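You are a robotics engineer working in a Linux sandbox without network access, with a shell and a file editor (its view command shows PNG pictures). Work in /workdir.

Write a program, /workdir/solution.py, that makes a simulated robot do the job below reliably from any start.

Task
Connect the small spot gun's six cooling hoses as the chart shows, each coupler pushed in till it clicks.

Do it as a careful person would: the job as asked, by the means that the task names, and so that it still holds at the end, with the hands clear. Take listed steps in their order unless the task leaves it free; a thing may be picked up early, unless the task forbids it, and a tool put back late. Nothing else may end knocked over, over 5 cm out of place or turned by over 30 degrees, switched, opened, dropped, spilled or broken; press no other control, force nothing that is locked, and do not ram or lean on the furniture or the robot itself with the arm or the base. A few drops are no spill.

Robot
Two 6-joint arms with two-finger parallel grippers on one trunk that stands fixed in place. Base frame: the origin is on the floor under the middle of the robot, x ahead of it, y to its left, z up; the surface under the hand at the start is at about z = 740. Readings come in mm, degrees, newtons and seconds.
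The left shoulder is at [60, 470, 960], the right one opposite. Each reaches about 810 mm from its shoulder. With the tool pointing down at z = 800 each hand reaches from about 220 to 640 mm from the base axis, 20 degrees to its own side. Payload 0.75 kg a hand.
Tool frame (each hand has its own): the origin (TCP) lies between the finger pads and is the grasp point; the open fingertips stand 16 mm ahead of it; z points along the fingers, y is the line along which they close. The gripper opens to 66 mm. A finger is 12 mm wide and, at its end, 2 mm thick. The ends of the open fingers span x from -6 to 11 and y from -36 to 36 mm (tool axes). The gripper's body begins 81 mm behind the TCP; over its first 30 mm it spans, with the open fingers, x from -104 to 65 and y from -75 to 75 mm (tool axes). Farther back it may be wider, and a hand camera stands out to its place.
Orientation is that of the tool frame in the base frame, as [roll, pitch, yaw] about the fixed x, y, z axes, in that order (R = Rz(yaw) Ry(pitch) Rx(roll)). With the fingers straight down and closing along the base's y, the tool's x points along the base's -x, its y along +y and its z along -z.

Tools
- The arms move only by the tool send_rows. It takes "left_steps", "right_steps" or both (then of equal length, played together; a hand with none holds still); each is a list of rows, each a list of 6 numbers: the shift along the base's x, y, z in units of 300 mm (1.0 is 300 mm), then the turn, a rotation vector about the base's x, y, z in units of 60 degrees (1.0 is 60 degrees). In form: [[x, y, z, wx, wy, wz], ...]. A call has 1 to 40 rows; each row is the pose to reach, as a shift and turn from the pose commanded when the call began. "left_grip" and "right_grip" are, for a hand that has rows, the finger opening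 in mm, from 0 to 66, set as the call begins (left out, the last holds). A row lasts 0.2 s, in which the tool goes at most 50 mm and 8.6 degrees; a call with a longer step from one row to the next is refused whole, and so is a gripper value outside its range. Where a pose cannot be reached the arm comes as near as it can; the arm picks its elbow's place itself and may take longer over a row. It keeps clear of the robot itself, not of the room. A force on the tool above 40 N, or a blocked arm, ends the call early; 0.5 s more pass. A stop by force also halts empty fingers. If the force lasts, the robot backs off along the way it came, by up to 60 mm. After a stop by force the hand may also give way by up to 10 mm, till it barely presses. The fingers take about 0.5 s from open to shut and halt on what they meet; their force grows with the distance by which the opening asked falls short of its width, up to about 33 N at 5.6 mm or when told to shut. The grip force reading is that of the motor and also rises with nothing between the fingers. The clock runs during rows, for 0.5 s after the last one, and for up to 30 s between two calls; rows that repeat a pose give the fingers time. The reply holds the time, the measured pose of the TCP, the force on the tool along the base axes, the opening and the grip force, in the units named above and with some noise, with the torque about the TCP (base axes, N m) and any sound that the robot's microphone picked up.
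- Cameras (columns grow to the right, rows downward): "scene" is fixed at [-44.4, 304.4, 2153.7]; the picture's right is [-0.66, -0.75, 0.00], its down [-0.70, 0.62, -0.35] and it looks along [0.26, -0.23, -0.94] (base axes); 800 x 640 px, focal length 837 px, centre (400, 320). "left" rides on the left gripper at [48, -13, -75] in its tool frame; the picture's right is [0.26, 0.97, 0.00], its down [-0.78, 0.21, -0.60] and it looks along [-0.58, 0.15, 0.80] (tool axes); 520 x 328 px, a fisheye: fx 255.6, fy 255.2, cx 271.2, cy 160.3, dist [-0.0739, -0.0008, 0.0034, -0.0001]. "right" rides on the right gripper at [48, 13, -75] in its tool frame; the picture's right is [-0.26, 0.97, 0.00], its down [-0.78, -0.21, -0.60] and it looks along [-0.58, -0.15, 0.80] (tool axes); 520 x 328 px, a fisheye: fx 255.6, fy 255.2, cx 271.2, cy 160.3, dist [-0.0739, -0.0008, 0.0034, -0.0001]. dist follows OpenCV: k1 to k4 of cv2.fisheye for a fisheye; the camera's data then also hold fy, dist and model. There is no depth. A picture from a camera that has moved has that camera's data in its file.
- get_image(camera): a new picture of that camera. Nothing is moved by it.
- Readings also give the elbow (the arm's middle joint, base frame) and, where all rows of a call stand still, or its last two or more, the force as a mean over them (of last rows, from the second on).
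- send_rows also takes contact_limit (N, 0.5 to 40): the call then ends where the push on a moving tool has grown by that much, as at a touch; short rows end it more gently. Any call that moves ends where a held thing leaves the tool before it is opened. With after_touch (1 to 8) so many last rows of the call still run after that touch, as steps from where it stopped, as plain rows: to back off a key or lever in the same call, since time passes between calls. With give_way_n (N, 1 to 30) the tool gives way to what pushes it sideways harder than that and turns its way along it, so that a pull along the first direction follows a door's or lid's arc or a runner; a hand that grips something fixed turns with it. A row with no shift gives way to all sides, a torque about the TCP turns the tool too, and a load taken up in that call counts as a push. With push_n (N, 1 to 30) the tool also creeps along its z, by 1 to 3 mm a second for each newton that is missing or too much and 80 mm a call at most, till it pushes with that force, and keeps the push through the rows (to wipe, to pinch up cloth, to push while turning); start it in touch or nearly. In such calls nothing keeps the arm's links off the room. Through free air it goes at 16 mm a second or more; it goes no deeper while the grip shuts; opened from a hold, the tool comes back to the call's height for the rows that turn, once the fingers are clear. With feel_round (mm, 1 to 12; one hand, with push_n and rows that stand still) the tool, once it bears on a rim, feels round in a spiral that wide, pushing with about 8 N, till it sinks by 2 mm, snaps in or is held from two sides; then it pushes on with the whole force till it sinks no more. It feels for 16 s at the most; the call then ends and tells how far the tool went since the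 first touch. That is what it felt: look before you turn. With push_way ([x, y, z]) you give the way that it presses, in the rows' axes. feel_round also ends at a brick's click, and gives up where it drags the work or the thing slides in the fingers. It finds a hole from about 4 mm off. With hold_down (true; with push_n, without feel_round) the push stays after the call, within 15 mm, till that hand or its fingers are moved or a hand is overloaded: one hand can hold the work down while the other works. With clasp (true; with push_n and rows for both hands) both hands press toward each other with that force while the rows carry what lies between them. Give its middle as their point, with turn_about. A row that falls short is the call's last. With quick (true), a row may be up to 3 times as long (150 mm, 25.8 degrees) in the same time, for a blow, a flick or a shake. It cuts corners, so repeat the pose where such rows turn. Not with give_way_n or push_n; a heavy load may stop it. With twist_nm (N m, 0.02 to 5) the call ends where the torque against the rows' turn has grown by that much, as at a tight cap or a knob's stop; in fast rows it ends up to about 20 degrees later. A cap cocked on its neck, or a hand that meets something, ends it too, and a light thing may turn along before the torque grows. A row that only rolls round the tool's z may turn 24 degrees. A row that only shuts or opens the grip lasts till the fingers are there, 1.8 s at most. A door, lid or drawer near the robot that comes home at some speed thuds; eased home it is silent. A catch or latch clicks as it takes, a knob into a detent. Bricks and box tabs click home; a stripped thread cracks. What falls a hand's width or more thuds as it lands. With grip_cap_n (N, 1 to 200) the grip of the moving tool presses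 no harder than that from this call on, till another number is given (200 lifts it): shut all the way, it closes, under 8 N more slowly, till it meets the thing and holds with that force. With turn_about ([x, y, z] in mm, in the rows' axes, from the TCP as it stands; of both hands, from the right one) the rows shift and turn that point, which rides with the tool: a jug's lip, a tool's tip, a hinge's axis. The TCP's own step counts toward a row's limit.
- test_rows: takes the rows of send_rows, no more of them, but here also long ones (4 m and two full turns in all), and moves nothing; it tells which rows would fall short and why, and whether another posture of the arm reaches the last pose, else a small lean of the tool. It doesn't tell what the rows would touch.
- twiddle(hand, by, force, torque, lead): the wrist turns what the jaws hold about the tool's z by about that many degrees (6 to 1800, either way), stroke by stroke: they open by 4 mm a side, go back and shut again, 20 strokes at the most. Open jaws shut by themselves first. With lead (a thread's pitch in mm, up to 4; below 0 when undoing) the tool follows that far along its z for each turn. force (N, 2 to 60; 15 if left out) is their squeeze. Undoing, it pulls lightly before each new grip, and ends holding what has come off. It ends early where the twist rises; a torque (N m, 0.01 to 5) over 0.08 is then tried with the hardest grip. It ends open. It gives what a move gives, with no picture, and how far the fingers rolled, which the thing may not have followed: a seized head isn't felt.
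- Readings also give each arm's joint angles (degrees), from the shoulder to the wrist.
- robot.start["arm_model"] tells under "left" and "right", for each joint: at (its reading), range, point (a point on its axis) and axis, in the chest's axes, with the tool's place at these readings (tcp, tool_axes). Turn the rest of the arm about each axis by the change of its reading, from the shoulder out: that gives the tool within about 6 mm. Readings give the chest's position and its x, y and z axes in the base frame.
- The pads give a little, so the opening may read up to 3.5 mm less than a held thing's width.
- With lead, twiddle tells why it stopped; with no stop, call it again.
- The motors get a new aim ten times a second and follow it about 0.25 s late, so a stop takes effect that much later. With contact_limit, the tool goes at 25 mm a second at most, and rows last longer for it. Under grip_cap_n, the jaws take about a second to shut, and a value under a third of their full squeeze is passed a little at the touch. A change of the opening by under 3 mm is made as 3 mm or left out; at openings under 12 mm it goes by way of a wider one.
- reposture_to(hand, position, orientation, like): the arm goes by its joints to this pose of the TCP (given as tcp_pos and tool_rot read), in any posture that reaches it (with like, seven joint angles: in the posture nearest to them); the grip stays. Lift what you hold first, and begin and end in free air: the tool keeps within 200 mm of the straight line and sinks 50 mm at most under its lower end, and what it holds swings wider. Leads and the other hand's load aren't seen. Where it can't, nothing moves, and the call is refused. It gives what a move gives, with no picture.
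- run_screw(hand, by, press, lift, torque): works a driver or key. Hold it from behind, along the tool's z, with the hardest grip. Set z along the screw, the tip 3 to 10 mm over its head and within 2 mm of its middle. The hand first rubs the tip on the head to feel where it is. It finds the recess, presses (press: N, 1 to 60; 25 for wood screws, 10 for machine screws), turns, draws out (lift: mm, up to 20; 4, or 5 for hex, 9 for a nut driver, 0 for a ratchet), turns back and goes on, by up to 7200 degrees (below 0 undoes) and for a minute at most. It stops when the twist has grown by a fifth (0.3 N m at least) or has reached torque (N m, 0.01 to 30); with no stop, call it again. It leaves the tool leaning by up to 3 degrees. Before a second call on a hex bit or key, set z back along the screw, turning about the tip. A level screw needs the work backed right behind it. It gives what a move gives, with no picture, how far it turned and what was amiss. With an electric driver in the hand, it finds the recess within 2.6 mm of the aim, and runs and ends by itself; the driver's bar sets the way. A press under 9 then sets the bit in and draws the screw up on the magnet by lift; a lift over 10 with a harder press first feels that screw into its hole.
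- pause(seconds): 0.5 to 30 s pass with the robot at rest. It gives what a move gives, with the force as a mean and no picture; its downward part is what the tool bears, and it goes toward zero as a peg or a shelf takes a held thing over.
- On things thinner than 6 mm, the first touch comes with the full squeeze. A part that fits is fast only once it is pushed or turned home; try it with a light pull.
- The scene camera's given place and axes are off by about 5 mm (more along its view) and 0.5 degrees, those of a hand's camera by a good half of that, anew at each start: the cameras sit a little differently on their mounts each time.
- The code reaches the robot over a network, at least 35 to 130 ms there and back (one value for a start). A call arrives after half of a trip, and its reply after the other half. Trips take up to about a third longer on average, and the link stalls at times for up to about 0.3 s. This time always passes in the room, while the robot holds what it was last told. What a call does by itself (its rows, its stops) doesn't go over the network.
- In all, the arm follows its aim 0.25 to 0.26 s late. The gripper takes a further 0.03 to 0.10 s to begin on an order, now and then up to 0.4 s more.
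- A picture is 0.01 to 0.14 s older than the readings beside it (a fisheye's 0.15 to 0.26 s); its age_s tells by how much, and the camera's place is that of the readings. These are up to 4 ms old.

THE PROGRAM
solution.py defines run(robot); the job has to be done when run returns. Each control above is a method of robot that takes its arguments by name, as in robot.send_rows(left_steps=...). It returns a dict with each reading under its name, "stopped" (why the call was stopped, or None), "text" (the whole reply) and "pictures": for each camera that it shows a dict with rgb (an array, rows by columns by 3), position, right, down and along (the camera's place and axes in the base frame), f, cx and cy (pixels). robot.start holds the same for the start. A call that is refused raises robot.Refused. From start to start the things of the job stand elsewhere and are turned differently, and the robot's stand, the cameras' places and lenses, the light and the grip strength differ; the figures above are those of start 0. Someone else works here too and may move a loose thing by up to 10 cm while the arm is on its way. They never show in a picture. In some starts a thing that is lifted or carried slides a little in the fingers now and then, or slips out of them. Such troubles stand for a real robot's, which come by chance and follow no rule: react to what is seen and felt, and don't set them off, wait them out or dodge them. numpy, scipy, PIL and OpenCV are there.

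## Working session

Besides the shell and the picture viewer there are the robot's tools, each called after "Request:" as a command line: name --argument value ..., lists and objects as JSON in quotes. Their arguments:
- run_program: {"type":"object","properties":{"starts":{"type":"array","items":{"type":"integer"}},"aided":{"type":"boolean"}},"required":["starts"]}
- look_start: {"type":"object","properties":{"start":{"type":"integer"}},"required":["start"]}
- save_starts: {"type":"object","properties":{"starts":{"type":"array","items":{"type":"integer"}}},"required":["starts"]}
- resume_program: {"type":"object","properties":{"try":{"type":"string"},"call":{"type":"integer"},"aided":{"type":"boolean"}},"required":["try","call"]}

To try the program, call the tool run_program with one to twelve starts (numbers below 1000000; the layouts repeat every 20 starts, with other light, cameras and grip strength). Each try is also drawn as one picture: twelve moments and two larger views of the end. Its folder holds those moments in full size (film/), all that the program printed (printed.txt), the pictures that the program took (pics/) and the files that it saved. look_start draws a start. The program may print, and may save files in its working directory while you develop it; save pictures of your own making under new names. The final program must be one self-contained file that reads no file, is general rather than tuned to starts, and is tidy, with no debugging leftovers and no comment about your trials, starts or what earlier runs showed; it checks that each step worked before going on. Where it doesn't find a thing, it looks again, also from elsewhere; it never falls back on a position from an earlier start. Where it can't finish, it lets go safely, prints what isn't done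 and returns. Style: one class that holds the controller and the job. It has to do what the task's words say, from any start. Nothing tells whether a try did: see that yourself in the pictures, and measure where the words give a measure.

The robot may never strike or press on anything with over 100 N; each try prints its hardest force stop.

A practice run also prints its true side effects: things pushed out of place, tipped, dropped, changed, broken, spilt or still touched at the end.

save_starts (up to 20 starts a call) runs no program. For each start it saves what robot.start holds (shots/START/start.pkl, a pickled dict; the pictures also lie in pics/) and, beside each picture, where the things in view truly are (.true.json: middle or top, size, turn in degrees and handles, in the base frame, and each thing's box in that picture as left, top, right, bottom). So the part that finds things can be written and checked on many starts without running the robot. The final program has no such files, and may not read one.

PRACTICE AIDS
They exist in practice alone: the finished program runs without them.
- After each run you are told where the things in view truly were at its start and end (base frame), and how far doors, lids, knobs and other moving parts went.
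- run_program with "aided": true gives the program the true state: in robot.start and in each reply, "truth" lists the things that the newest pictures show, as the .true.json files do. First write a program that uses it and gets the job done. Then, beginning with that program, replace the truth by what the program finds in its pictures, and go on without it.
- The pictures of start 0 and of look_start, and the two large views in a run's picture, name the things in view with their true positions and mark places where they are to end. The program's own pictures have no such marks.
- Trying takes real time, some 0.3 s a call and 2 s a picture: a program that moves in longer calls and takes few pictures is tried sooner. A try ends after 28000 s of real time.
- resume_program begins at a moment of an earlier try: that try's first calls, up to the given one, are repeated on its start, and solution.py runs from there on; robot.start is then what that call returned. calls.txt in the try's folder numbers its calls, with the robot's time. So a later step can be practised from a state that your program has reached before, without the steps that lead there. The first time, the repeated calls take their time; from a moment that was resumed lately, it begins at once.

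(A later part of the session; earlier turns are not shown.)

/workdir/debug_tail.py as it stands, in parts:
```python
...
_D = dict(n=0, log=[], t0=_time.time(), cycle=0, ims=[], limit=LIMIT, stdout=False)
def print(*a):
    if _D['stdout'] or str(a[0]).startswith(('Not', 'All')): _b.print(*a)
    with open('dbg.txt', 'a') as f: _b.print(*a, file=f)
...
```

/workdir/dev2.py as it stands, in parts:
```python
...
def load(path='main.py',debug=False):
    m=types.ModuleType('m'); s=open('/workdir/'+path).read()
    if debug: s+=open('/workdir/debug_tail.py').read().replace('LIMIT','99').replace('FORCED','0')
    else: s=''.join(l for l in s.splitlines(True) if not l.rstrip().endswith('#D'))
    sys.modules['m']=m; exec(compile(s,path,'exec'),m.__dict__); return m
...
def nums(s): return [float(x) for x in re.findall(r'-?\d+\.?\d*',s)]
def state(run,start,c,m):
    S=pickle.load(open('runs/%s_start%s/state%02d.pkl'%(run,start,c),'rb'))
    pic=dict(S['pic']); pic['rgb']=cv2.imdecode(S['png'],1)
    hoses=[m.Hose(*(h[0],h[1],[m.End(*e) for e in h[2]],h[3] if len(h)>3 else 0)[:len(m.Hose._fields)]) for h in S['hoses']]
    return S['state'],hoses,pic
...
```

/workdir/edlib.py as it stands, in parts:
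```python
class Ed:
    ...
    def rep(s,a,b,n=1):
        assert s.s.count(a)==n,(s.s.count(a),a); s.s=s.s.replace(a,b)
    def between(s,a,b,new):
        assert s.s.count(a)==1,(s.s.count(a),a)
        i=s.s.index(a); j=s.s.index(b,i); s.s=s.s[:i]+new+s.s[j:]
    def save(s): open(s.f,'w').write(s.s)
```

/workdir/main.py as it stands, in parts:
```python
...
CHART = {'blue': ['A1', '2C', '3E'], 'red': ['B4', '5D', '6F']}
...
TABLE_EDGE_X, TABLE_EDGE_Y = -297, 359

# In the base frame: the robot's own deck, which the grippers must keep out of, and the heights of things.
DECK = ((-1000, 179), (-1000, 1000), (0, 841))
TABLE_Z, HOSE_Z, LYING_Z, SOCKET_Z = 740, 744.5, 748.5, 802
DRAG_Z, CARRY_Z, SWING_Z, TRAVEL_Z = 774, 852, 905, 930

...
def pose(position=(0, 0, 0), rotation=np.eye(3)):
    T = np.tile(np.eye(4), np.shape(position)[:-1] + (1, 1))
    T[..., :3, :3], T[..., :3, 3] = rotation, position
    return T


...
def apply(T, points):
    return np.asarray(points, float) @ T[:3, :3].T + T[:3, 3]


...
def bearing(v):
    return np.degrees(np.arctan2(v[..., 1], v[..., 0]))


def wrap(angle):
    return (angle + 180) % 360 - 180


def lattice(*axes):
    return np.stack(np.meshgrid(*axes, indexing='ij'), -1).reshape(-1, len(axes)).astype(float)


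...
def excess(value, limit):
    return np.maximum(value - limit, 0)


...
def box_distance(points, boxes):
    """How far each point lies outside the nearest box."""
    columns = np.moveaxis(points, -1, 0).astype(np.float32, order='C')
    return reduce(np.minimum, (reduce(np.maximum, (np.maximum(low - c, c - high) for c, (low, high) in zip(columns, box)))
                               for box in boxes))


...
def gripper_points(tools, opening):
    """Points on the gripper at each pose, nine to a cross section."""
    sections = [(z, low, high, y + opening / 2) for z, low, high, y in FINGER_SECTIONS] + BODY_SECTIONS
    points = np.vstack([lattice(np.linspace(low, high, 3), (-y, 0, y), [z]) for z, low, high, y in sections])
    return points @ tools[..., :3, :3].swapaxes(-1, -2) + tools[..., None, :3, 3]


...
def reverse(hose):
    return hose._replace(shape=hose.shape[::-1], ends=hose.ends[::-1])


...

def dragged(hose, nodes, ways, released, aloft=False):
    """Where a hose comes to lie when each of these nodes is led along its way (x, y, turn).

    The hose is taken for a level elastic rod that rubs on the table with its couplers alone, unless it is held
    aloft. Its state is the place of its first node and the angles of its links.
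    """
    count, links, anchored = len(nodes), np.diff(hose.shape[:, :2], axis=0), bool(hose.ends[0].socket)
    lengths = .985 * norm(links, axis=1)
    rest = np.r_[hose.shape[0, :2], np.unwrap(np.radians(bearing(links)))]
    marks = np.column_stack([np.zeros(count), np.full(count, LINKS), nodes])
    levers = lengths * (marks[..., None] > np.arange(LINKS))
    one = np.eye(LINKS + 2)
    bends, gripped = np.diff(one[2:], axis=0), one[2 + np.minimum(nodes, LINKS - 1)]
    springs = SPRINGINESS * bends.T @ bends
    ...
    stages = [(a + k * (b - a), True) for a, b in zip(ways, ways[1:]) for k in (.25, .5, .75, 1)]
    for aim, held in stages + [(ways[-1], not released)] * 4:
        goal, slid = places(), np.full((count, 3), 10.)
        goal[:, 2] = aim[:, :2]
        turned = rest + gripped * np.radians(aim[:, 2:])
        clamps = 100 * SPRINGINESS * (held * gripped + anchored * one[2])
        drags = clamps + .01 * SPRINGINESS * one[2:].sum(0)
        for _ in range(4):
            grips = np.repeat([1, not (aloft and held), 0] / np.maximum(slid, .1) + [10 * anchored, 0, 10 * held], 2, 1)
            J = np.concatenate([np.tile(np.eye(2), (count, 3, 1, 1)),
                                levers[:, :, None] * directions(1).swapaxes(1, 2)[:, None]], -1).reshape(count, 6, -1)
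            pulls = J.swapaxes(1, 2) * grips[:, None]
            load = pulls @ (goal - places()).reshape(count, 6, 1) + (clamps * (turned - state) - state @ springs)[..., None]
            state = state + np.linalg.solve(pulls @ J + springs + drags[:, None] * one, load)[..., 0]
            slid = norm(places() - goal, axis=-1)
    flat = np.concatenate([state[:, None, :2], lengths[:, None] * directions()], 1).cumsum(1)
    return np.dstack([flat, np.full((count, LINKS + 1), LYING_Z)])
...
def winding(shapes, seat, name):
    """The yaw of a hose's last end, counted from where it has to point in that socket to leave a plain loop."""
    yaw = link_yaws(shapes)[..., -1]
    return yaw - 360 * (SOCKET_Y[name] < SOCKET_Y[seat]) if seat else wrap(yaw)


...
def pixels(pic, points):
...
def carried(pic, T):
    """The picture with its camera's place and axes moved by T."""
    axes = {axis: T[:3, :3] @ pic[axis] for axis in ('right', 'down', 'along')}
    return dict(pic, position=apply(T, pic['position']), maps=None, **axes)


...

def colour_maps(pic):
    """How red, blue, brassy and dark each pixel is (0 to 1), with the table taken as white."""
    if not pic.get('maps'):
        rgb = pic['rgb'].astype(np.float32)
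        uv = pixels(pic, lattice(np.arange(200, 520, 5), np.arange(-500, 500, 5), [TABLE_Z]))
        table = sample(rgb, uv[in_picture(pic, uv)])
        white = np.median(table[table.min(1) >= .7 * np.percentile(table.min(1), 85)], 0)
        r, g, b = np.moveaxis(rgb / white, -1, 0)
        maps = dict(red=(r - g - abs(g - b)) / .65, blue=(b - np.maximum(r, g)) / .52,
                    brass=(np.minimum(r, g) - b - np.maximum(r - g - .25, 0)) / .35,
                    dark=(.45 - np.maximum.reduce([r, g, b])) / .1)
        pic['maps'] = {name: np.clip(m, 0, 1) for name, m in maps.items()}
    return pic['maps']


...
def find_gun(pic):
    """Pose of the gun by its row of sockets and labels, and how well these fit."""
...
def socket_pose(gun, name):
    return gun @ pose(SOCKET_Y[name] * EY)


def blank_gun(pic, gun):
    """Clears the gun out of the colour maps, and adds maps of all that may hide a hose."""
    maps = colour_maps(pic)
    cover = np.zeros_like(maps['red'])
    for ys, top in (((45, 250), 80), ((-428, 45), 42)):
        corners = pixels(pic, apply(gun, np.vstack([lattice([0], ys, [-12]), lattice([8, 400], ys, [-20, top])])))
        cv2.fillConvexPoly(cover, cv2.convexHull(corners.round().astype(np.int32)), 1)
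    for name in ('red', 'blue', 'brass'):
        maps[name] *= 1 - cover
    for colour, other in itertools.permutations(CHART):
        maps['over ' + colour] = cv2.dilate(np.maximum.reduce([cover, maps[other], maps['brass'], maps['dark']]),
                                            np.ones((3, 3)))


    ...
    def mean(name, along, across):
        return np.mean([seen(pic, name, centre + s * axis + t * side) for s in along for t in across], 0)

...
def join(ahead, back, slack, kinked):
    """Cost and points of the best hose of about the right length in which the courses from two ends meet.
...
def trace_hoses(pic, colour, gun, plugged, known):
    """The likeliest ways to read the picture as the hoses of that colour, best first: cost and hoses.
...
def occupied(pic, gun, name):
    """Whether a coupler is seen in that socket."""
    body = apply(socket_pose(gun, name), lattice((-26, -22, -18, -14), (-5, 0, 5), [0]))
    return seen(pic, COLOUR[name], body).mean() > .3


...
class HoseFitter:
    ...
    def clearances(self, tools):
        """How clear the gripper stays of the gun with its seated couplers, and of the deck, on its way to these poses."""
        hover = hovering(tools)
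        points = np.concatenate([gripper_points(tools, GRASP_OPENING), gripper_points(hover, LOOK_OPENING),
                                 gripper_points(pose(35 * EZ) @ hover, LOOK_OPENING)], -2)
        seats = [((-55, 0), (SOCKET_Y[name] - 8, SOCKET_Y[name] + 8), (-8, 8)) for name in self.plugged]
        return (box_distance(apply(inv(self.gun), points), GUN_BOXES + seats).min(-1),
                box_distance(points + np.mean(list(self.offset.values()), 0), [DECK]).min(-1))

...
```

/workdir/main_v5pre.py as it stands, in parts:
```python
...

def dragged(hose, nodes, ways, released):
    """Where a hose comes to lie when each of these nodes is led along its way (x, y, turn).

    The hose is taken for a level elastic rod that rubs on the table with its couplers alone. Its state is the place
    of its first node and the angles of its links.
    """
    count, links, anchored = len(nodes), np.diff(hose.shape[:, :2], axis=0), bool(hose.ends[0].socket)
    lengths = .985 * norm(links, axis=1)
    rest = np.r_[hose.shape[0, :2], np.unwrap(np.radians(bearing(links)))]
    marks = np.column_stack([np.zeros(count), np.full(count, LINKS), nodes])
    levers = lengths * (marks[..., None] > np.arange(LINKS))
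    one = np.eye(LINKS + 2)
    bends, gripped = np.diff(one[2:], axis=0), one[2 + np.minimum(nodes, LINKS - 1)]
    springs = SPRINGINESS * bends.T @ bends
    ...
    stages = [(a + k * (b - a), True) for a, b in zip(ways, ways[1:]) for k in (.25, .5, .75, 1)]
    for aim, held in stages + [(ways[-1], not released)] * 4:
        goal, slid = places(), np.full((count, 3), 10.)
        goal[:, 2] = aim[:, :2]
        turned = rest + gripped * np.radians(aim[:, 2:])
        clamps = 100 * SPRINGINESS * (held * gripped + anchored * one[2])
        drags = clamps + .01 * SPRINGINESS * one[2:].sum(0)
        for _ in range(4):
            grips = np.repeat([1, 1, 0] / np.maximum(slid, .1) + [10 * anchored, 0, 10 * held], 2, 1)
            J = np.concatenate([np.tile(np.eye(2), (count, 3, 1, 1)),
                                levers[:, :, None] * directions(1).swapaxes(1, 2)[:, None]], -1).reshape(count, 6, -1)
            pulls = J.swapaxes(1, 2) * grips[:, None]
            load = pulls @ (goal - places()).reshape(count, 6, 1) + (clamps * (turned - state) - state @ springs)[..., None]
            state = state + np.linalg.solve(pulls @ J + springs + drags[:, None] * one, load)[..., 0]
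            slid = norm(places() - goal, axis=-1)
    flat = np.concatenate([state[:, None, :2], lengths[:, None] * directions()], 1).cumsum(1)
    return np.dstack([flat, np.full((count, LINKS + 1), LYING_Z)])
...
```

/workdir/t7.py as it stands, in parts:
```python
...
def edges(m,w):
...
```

```bash
cd /workdir && cat > t41.py <<'EOF'
# foreseen against actual place of the free end after first plugs and shifts
from dev2 import *
m=load(); inv=np.linalg.inv; norm=np.linalg.norm; np.set_printoptions(precision=0,suppress=True,linewidth=200)
rows=[]
for run in sys.argv[1:]:
  for d in sorted(glob.glob('runs/%s_start*'%run)):
    s=d.split('start')[-1]; T=open(d+'/dbg.txt').read().split('COMPLETE')[0]
    for c in T.split('\n== ')[1:]:
        h=c.split('\n')[0]; n=int(h.split()[0])
        if 'none' in h or 'FAILED' in c or 'seat ' in c or not os.path.exists(d+'/state%02d.pkl'%(n+1)): continue
        col='red' if ' red ' in h else 'blue'; x,y,yaw=nums(h.split(col)[1])[:3]; tgt=h.split('-> ')[1].split()[0]
        st,H,_=state(run,s,n,m); st2,H2,_=state(run,s,n+1,m); G=inv(st['gun'])
        hose=min((q for q in H if q.colour==col),key=lambda q:norm(q.shape[:,:2]-(x,y),axis=1).min())
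        k=norm(hose.shape[:,:2]-(x,y),axis=1).argmin(); seat=hose.ends[0].socket
        if k==0 and not seat: hose=m.reverse(hose); k=20
        p=hose.shape[k]; X=m.apply(G,p)[0]; out=p-m.excess(X,-70)*m.EX
        if tgt!='~':
            if seat: continue
            spin=-m.winding(hose.shape,None,tgt); P=m.socket_pose(st['gun'],tgt)
            w=[(p,0),(out,0),(m.apply(P,-53*m.EX),spin),(m.apply(P,-15*m.EX),spin)]; kind='plug'
            after=[q for q in H2 if q.ends[0].socket==tgt]
        else:
            gx,gy,gyaw=nums(h.split('~')[1])[:3]; w=[(p,0),(out,0),((gx,gy),m.wrap(gyaw-yaw))]
            if not seat and k<20 and abs(m.wrap(m.bearing(hose.shape[k+1]-hose.shape[k-1])-yaw))>90: hose=m.reverse(hose); k=20-k
            kind=('seated ' if seat else 'loose ')+('end' if k==20 else 'mid'); after=[q for q in H2 if q.colour==col and q.ends[0].socket==seat and not q.ends[1].socket]
        S=m.dragged(hose,[k],np.array([[[*P[:2],a]] for P,a in w]),tgt=='~')[0]
        if not after: continue
        A=min((q.shape[::z] for q in after for z in (1,-1)),key=lambda a:norm((a-S)[:,:2],axis=1).mean())
        f,a,b=m.apply(G,S),m.apply(G,A),m.apply(G,hose.shape)
        e=0 if kind=='plug' else 20 if seat else [0,20][int(a[20,0]<a[0,0])]
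        rows.append((kind,run,s,n,-b[e,0],-f[e,0],-a[e,0],-f[:,0].min(),-a[:,0].min(),b[e,1],f[e,1],a[e,1],tgt))
pickle.dump(rows,open('tmp/fore.pkl','wb'))
for kind in sorted({r[0] for r in rows}):
    R=[r for r in rows if r[0]==kind]; V=np.array([r[4:12] for r in R]); print(kind,len(R),'X error pct 5/25/50/75/95',np.percentile(V[:,2]-V[:,1],[5,25,50,75,95]),'y',np.percentile(V[:,7]-V[:,6],[5,50,95]))
    for r in sorted(R,key=lambda r:-max(r[7],r[8]))[:14 if kind=='plug' else 7]: print('   ',r[1:4],r[12],'end X before/foreseen/after',np.array(r[4:7]),'max X fore/after',np.array(r[7:9]),'y',np.array(r[9:12]))
EOF
python3 t41.py 022 023 024 025
```

```text
loose end 66 X error pct 5/25/50/75/95 [-4. -2.  1.  5. 10.] y [-20.  -3.   9.]
    ('025', '48', 17) ~ end X before/foreseen/after [245. 277. 282.] max X fore/after [277. 307.] y [-221. -288. -297.]
    ('024', '30', 31) ~ end X before/foreseen/after [244. 266. 273.] max X fore/after [266. 273.] y [-217. -262. -266.]
    ('025', '46', 4) ~ end X before/foreseen/after [ 43. 260. 270.] max X fore/after [260. 270.] y [-363. -494. -516.]
    ('025', '41', 3) ~ end X before/foreseen/after [ 76. 260. 268.] max X fore/after [260. 268.] y [-412. -510. -531.]
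    ('025', '48', 4) ~ end X before/foreseen/after [ 98. 260. 267.] max X fore/after [260. 267.] y [-308. -420. -424.]
    ('025', '45', 3) ~ end X before/foreseen/after [  5. 260. 267.] max X fore/after [260. 267.] y [-471. -510. -522.]
    ('025', '50', 3) ~ end X before/foreseen/after [262. 257. 265.] max X fore/after [257. 265.] y [-217. -190. -204.]
loose mid 38 X error pct 5/25/50/75/95 [-49. -10.   5.  17.  46.] y [-29.  -2.  92.]
    ('022', '2', 13) ~ end X before/foreseen/after [150. 226. 291.] max X fore/after [227. 291.] y [-174. -114. -106.]
    ('024', '26', 18) ~ end X before/foreseen/after [156. 208. 181.] max X fore/after [238. 291.] y [-298. -332. -189.]
    ('025', '44', 13) ~ end X before/foreseen/after [248. 262. 289.] max X fore/after [262. 289.] y [-314. -373. -392.]
    ('024', '30', 23) ~ end X before/foreseen/after [244. 240. 283.] max X fore/after [240. 283.] y [ -49. -130. -150.]
    ('025', '47', 26) ~ end X before/foreseen/after [239. 219. 272.] max X fore/after [219. 272.] y [301.  87.  94.]
    ('025', '45', 22) ~ end X before/foreseen/after [189. 210. 219.] max X fore/after [266. 255.] y [-432. -385. -396.]
    ('025', '45', 19) ~ end X before/foreseen/after [190. 185. 192.] max X fore/after [262. 261.] y [-482. -428. -434.]
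plug 273 X error pct 5/25/50/75/95 [-22.  -6.   0.   8.  25.] y [-32.  -2.  37.]
    ('025', '44', 15) 6 end X before/foreseen/after [289. 316. 499.] max X fore/after [318. 499.] y [-392. -452. -137.]
    ('023', '5', 10) 1 end X before/foreseen/after [282. 291. 286.] max X fore/after [291. 291.] y [279. 324. 318.]
    ('025', '48', 22) 1 end X before/foreseen/after [227. 246. 221.] max X fore/after [287. 289.] y [208. 272. 254.]
    ('022', '11', 17) 1 end X before/foreseen/after [231. 247. 232.] max X fore/after [286. 288.] y [210. 282. 276.]
    ('024', '31', 15) 1 end X before/foreseen/after [229. 246. 230.] max X fore/after [285. 287.] y [208. 278. 273.]
    ('022', '8', 28) 1 end X before/foreseen/after [229. 247. 226.] max X fore/after [286. 277.] y [209. 274. 287.]
    ('025', '41', 15) 3 end X before/foreseen/after [218. 237. 220.] max X fore/after [285. 275.] y [-274. -345. -340.]
    ('023', '13', 13) 2 end X before/foreseen/after [233. 243. 226.] max X fore/after [278. 285.] y [-292. -332. -289.]
    ('025', '41', 17) A end X before/foreseen/after [290. 269. 284.] max X fore/after [269. 284.] y [-362. -215. -200.]
    ('022', '6', 16) C end X before/foreseen/after [281. 279. 283.] max X fore/after [279. 283.] y [136. 130. 124.]
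    ('025', '51', 28) 1 end X before/foreseen/after [226. 244. 234.] max X fore/after [282. 282.] y [199. 279. 275.]
    ('024', '25', 10) 1 end X before/foreseen/after [263. 273. 268.] max X fore/after [281. 282.] y [279. 315. 313.]
    ('024', '21', 10) 3 end X before/foreseen/after [229. 248. 233.] max X fore/after [281. 272.] y [-285. -361. -350.]
    ('025', '46', 15) E end X before/foreseen/after [282. 266. 278.] max X fore/after [266. 278.] y [135.   9.  -7.]
seated end 11 X error pct 5/25/50/75/95 [-5.  2.  6. 20. 76.] y [-18.  43. 171.]
    ('024', '28', 20) ~ end X before/foreseen/after [244. 257. 274.] max X fore/after [265. 274.] y [-30. -83. -52.]
    ('024', '28', 19) ~ end X before/foreseen/after [269. 238. 244.] max X fore/after [273. 244.] y [ -50. -121.  -30.]
    ('024', '28', 18) ~ end X before/foreseen/after [267. 246. 269.] max X fore/after [264. 269.] y [-42. -94. -50.]
    ('024', '28', 17) ~ end X before/foreseen/after [252. 254. 267.] max X fore/after [262. 267.] y [-31. -85. -42.]
    ('024', '28', 23) ~ end X before/foreseen/after [262. 248. 246.] max X fore/after [265. 246.] y [-46. -93. -92.]
    ('023', '19', 15) ~ end X before/foreseen/after [164. 199. 204.] max X fore/after [262. 240.] y [-400. -438. -361.]
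    ('023', '10', 9) ~ end X before/foreseen/after [95. 69. 62.] max X fore/after [219. 239.] y [-279. -236. -274.]
seated mid 110 X error pct 5/25/50/75/95 [-82. -40.  -4.  25. 109.] y [-73.   0. 113.]
    ('024', '25', 18) ~ end X before/foreseen/after [441. 300. 497.] max X fore/after [309. 497.] y [ -28. -129.  144.]
    ('025', '44', 23) ~ end X before/foreseen/after [468. 427. 483.] max X fore/after [427. 483.] y [-343. -389. -282.]
    ('025', '44', 17) ~ end X before/foreseen/after [475. 447. 477.] max X fore/after [447. 477.] y [-331. -366. -325.]
    ('025', '44', 24) ~ end X before/foreseen/after [483. 416. 477.] max X fore/after [416. 477.] y [-282. -396. -304.]
    ('025', '44', 16) ~ end X before/foreseen/after [499. 476. 475.] max X fore/after [476. 475.] y [-137. -254. -331.]
    ('025', '44', 18) ~ end X before/foreseen/after [477. 455. 475.] max X fore/after [455. 475.] y [-325. -348. -330.]
    ('025', '44', 20) ~ end X before/foreseen/after [469. 442. 472.] max X fore/after [442. 472.] y [-345. -370. -328.]
```

```bash
cd /workdir && cat > t42.py <<'EOF'
# trace hoses in the hand overview pictures
from dev2 import *
m=load(debug=True); m._D['stdout']=False; inv=np.linalg.inv; norm=np.linalg.norm; tiles=[]
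for a in sys.argv[1:]:
    s,c=a.split('/')
    for hand in ('left','right'):
        S=pickle.load(open('runs/024_start%s/look%02d_%s.pkl'%(s,int(c),hand),'rb')); pic=S['pic']; pic['maps']=None
        gun,score=m.find_gun(pic); print(a,hand,'gun',(gun-S['gun'])[:3,3].round(),(m.bearing(gun[:3,0])-m.bearing(S['gun'][:3,0])).round(1),round(score,2),'offset',S['gun_offset'][hand].round(),end=' ')
        pic=m.carried(pic,S['gun']@inv(gun)); m.blank_gun(pic,S['gun'])
        print('occupied',''.join(n for n in m.SOCKET_Y if m.occupied(pic,S['gun'],n)),'of',''.join(n for n in m.SOCKET_Y if n in S['plugged']))
        im=cv2.resize(pic['rgb'][...,::-1],None,fx=1.45,fy=1.45,interpolation=cv2.INTER_CUBIC)
        for col in m.CHART:
            H=m.trace_hoses(pic,col,S['gun'],S['plugged'],[])[0][1]
            for h in H:
                cv2.polylines(im,[(m.pixels(pic,h.shape)*1.45*16).astype(np.int32)],False,(0,255,255),1,cv2.LINE_AA,4)
                for e in h.ends: cv2.circle(im,tuple((m.pixels(pic,e.pose[:3,3])*1.45).astype(int).tolist()),9,(0,255,0) if e.score else (0,0,0),1,cv2.LINE_AA)
            print('   ',col,[(round(min(norm((h.shape-k[1][::z])[:,:2],axis=1).max() for k in S['hoses'] for z in (1,-1))),round(h.doubt)) for h in H])
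        tiles.append(im)
cv2.imwrite('v/m.png',np.vstack([np.hstack(tiles[i:i+2]) for i in range(0,len(tiles),2)]))
EOF
cd /workdir && python3 t42.py 22/6 28/12 2>&1 | sed 's/np.float64//g'; rm -f dbg.txt
```

```text
22/6 left gun [-6. -8.  0.] -1.0 0.5 offset [-4. -3.  2.] occupied B246F of B246F
    blue [(195, 75)]
    red [(50, 42), (20, 45), (3, 40)]
22/6 right gun [9. 2. 0.] 0.8 0.43 offset [-3. -0.  1.] occupied B246F of B246F
    blue [(7, 28), (203, 41)]
    red [(11, 42), (27, 59)]
28/12 left gun [-12. -11.   0.] 0.8 0.41 offset [ -8. -11.  -0.] occupied AB1234CE of AB1234CE
    blue [(6, 17), (6, 23), (9, 28)]
    red [(5, 43), (34, 54)]
28/12 right gun [-77.  -5.   0.] 2.8 0.24 offset [-11. -12.   1.] occupied 1234C of AB1234CE
    blue [(23, 41), (45, 51), (108, 92)]
    red [(99, 70), (51, 59)]
```

View /workdir/v/m.png

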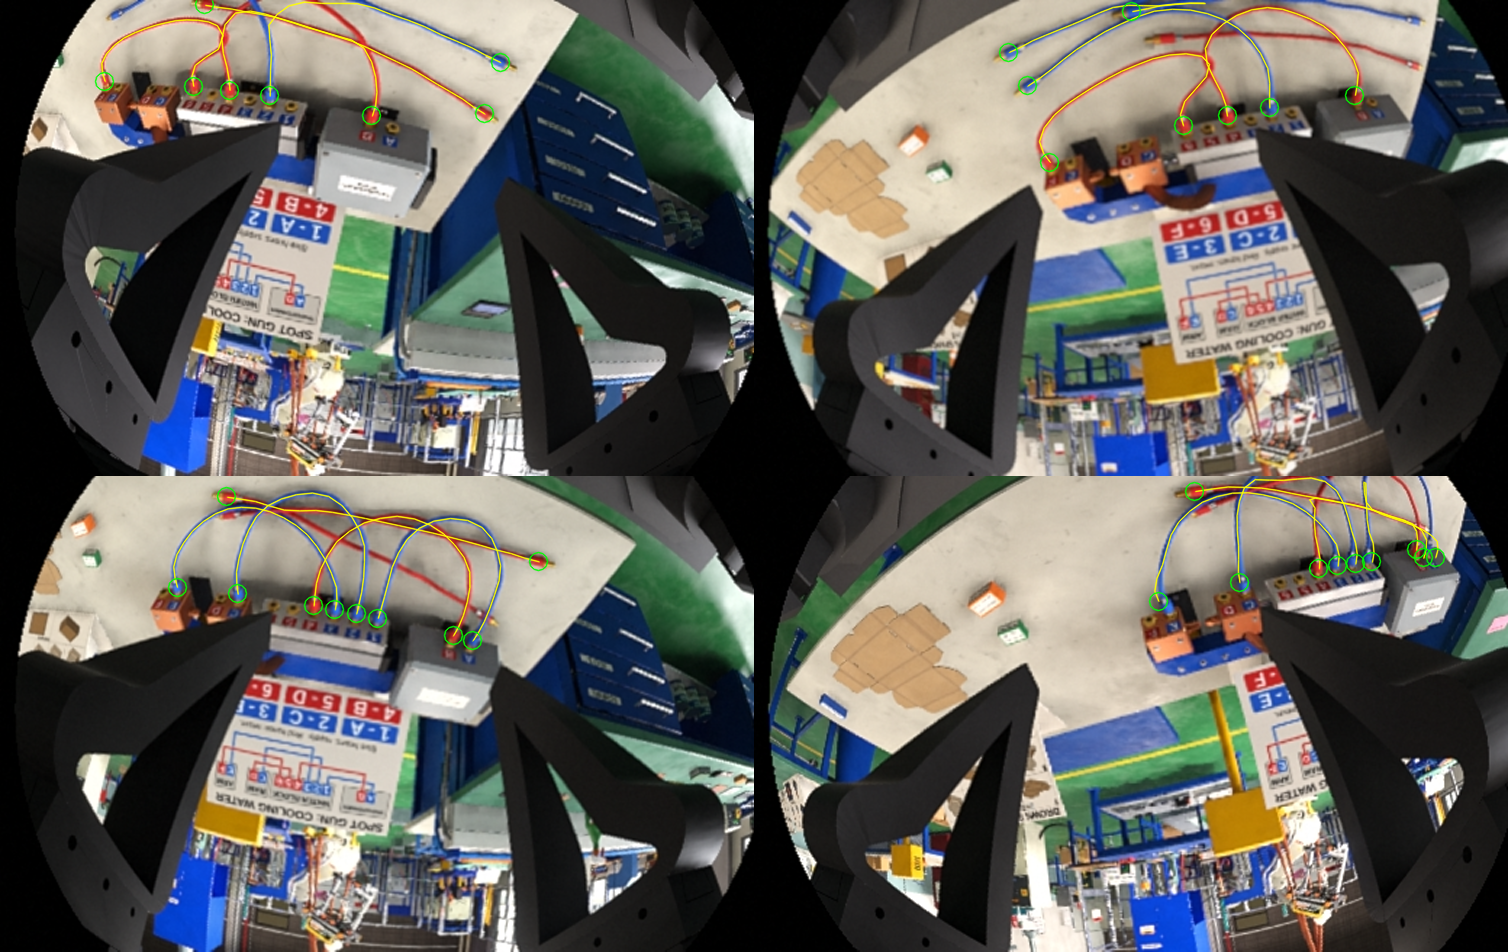

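```bash
cd /workdir && cat > t43.py <<'EOF'
from dev2 import *
m=load(); np.set_printoptions(precision=0,suppress=True,linewidth=200)
from scipy.spatial.transform import Rotation as Rot
R=[]
for d in sorted(glob.glob('runs/02[2-5]_start*')):
    for cyc,hand,cmd,side,r in pickle.load(open(d+'/log.pkl','rb'))['log']:
        T=m.pose(r[hand+'_tcp_pos'],Rot.from_euler('xyz',r[hand+'_tool_rot'],degrees=True).as_matrix())
        if T[0,3]<290 and T[2,3]<860 and abs(T[1,3])>330: R.append((d[5:],cyc,"robot's b" in r['text'],T,cmd,r[hand+'_width']))
print(len(R))
for name,boxes in dict(a=[((-1000,175),(375,570),(0,920))],b=[((-1000,172),(410,530),(0,885)),((-1000,150),(385,555),(0,920))],c=[((-1000,175),(395,545),(0,915))]).items():
    out=[]
    for d,cyc,hit,T,cmd,w in R:
        P=m.gripper_points(T,w); P[:,1]=abs(P[:,1]); out.append((hit,round(float(m.box_distance(P,boxes).min())),d,cyc))
    print(name,'hits',[o[1:] for o in out if o[0]][:20]); print('  free',sorted({o[1:] for o in out if not o[0]})[:14])
EOF
python3 t43.py
```

```text
363
a hits [(-5, '025_start41', 3), (-6, '025_start41', 3), (-19, '025_start41', 7), (-24, '025_start41', 7), (-24, '025_start41', 7), (-24, '025_start41', 7), (-24, '025_start41', 7), (-18, '025_start41', 7), (-18, '025_start41', 7), (-19, '025_start41', 8), (-19, '025_start41', 8), (-23, '025_start41', 8), (-3, '025_start42', 9), (-3, '025_start42', 9), (-4, '025_start42', 9), (-4, '025_start42', 9), (-4, '025_start42', 9), (-3, '025_start42', 10), (-3, '025_start42', 10), (-3, '025_start42', 10)]
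  free [(-26, '025_start42', 11), (-24, '025_start41', 7), (-23, '025_start41', 7), (-20, '025_start41', 8), (-20, '025_start47', 1), (-19, '025_start41', 7), (-19, '025_start41', 8), (-16, '025_start41', 8), (-12, '025_start41', 8), (-9, '025_start46', 4), (-7, '025_start41', 7), (-7, '025_start57', 2), (-6, '025_start41', 3), (-6, '025_start41', 7)]
b hits [(-4, '025_start41', 3), (-5, '025_start41', 3), (3, '025_start41', 7), (-9, '025_start41', 7), (-9, '025_start41', 7), (-9, '025_start41', 7), (-9, '025_start41', 7), (-5, '025_start41', 7), (-6, '025_start41', 7), (-3, '025_start41', 8), (-4, '025_start41', 8), (-8, '025_start41', 8), (0, '025_start42', 9), (0, '025_start42', 9), (-1, '025_start42', 9), (-1, '025_start42', 9), (-1, '025_start42', 9), (0, '025_start42', 10), (0, '025_start42', 10), (0, '025_start42', 10)]
  free [(-9, '025_start41', 7), (-6, '025_start41', 7), (-5, '025_start41', 3), (-5, '025_start42', 11), (-4, '025_start41', 8), (-4, '025_start57', 2), (-3, '025_start41', 8), (-3, '025_start46', 4), (-2, '025_start47', 1), (-1, '025_start42', 9), (-1, '025_start47', 1), (0, '025_start42', 10), (2, '025_start41', 8), (2, '025_start57', 2)]
c hits [(0, '025_start41', 3), (0, '025_start41', 3), (-18, '025_start41', 7), (-24, '025_start41', 7), (-24, '025_start41', 7), (-24, '025_start41', 7), (-24, '025_start41', 7), (-18, '025_start41', 7), (-18, '025_start41', 7), (-18, '025_start41', 8), (-19, '025_start41', 8), (-23, '025_start41', 8), (-3, '025_start42', 9), (-3, '025_start42', 9), (-4, '025_start42', 9), (-4, '025_start42', 9), (-4, '025_start42', 9), (-3, '025_start42', 10), (-3, '025_start42', 10), (-3, '025_start42', 10)]
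  free [(-24, '025_start41', 7), (-23, '025_start41', 7), (-22, '025_start42', 11), (-19, '025_start41', 7), (-19, '025_start41', 8), (-18, '025_start41', 8), (-13, '025_start41', 8), (-9, '025_start41', 8), (-7, '025_start57', 2), (-4, '025_start41', 7), (-4, '025_start42', 9), (-4, '025_start46', 4), (-3, '025_start42', 10), (-2, '025_start41', 7)]
```

```bash
cd /workdir && cp main.py main_025.py && cat > ed3.py <<'EOF'
from edlib import Ed
e=Ed('main.py')
# keep-out
e.rep("""# In the base frame: the robot's own deck, which the grippers must keep out of, and the heights of things.
DECK = ((-1000, 179), (-1000, 1000), (0, 841))
""","""# In the base frame: the robot's deck and an arm's foot, which the grippers must keep out of, and the heights of things.
DECK_BOXES = [((0, 179), (-1000, 1000), (0, 841)), ((0, 172), (410, 530), (0, 885)), ((0, 150), (385, 555), (0, 920))]
""")
e.rep("DRAG_Z, CARRY_Z, SWING_Z, TRAVEL_Z = 774, 852, 905, 930","DRAG_Z, CARRY_Z, TRAVEL_Z = 774, 852, 930")
e.rep("box_distance(points + np.mean(list(self.offset.values()), 0), [DECK]).min(-1))","box_distance(abs(points + np.mean(list(self.offset.values()), 0)), DECK_BOXES).min(-1))")
# dragged without aloft
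e.rep("def dragged(hose, nodes, ways, released, aloft=False):","def dragged(hose, nodes, ways, released):")
e.rep("""    The hose is taken for a level elastic rod that rubs on the table with its couplers alone, unless it is held
    aloft. Its state is the place of its first node and the angles of its links.
""","""    The hose is taken for a level elastic rod that rubs on the table with its couplers alone. Its state is the
    place of its first node and the angles of its links.
""")
e.rep("[1, not (aloft and held), 0] / np.maximum(slid, .1)","[1, 1, 0] / np.maximum(slid, .1)")
# off-table credit
e.rep('''    """Clears the gun out of the colour maps, and adds maps of all that may hide a hose."""
''','''    """Clears the gun out of the colour maps, and adds maps of all that may hide a hose, such as the table's edges."""
''')
e.rep('''    for name in ('red', 'blue', 'brass'):
        maps[name] *= 1 - cover
    for colour, other in itertools.permutations(CHART):
        maps['over ' + colour] = cv2.dilate(np.maximum.reduce([cover, maps[other], maps['brass'], maps['dark']]),
                                            np.ones((3, 3)))
''','''    table = lattice(np.linspace(TABLE_EDGE_X, 300, 9), np.linspace(-800, TABLE_EDGE_Y, 9), [TABLE_Z - SOCKET_Z])
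    beyond = 1.4 * (1 - area(pic, apply(gun, table)))
    for name in ('red', 'blue', 'brass'):
        maps[name] *= 1 - cover
    for colour, other in itertools.permutations(CHART):
        hiding = np.maximum.reduce([cover, beyond, maps[other], maps['brass'], maps['dark']])
        maps['over ' + colour] = cv2.dilate(hiding, np.ones((3, 3)))
''')
e.between('''    cover = np.zeros_like(maps['red'])
''','''    table = lattice(np.linspace(TABLE_EDGE_X''','''    cover = np.maximum(*(area(pic, apply(gun, np.vstack([lattice([0], ys, [-12]), lattice([8, 400], ys, [-20, top])])))
                         for ys, top in (((45, 250), 80), ((-428, 45), 42))))
''')
e.rep('''def colour_maps(pic):''','''def area(pic, points):
    """A map of the pixels that lie within the outline of these points."""
    outline = cv2.convexHull(pixels(pic, points).round().astype(np.int32))
    return cv2.fillConvexPoly(np.zeros(pic['rgb'].shape[:2], np.float32), outline, 1)


def colour_maps(pic):''')
e.save()
EOF
cat edlib.py; python3 ed3.py && grep -n "def blank_gun" -A16 main.py
```

```text
class Ed:
    def __init__(s,f): s.f=f; s.s=open(f).read()
    def rep(s,a,b,n=1):
        assert s.s.count(a)==n,(s.s.count(a),a); s.s=s.s.replace(a,b)
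    def between(s,a,b,new):
        assert s.s.count(a)==1,(s.s.count(a),a)
        i=s.s.index(a); j=s.s.index(b,i); s.s=s.s[:i]+new+s.s[j:]
    def save(s): open(s.f,'w').write(s.s)
403:def blank_gun(pic, gun):
404-    """Clears the gun out of the colour maps, and adds maps of all that may hide a hose, such as the table's edges."""
405-    maps = colour_maps(pic)
406-    cover = np.maximum(*(area(pic, apply(gun, np.vstack([lattice([0], ys, [-12]), lattice([8, 400], ys, [-20, top])])))
407-                         for ys, top in (((45, 250), 80), ((-428, 45), 42))))
408-    table = lattice(np.linspace(TABLE_EDGE_X, 300, 9), np.linspace(-800, TABLE_EDGE_Y, 9), [TABLE_Z - SOCKET_Z])
409-    beyond = 1.4 * (1 - area(pic, apply(gun, table)))
410-    for name in ('red', 'blue', 'brass'):
411-        maps[name] *= 1 - cover
412-    for colour, other in itertools.permutations(CHART):
413-        hiding = np.maximum.reduce([cover, beyond, maps[other], maps['brass'], maps['dark']])
414-        maps['over ' + colour] = cv2.dilate(hiding, np.ones((3, 3)))
415-
416-
417-def coupler_scores(pic, colour, places):
418-    """How well a lying coupler fits at each (x, y, yaw)."""
419-    centre = np.column_stack([places[:, :2], np.full(len(places), LYING_Z)])
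```

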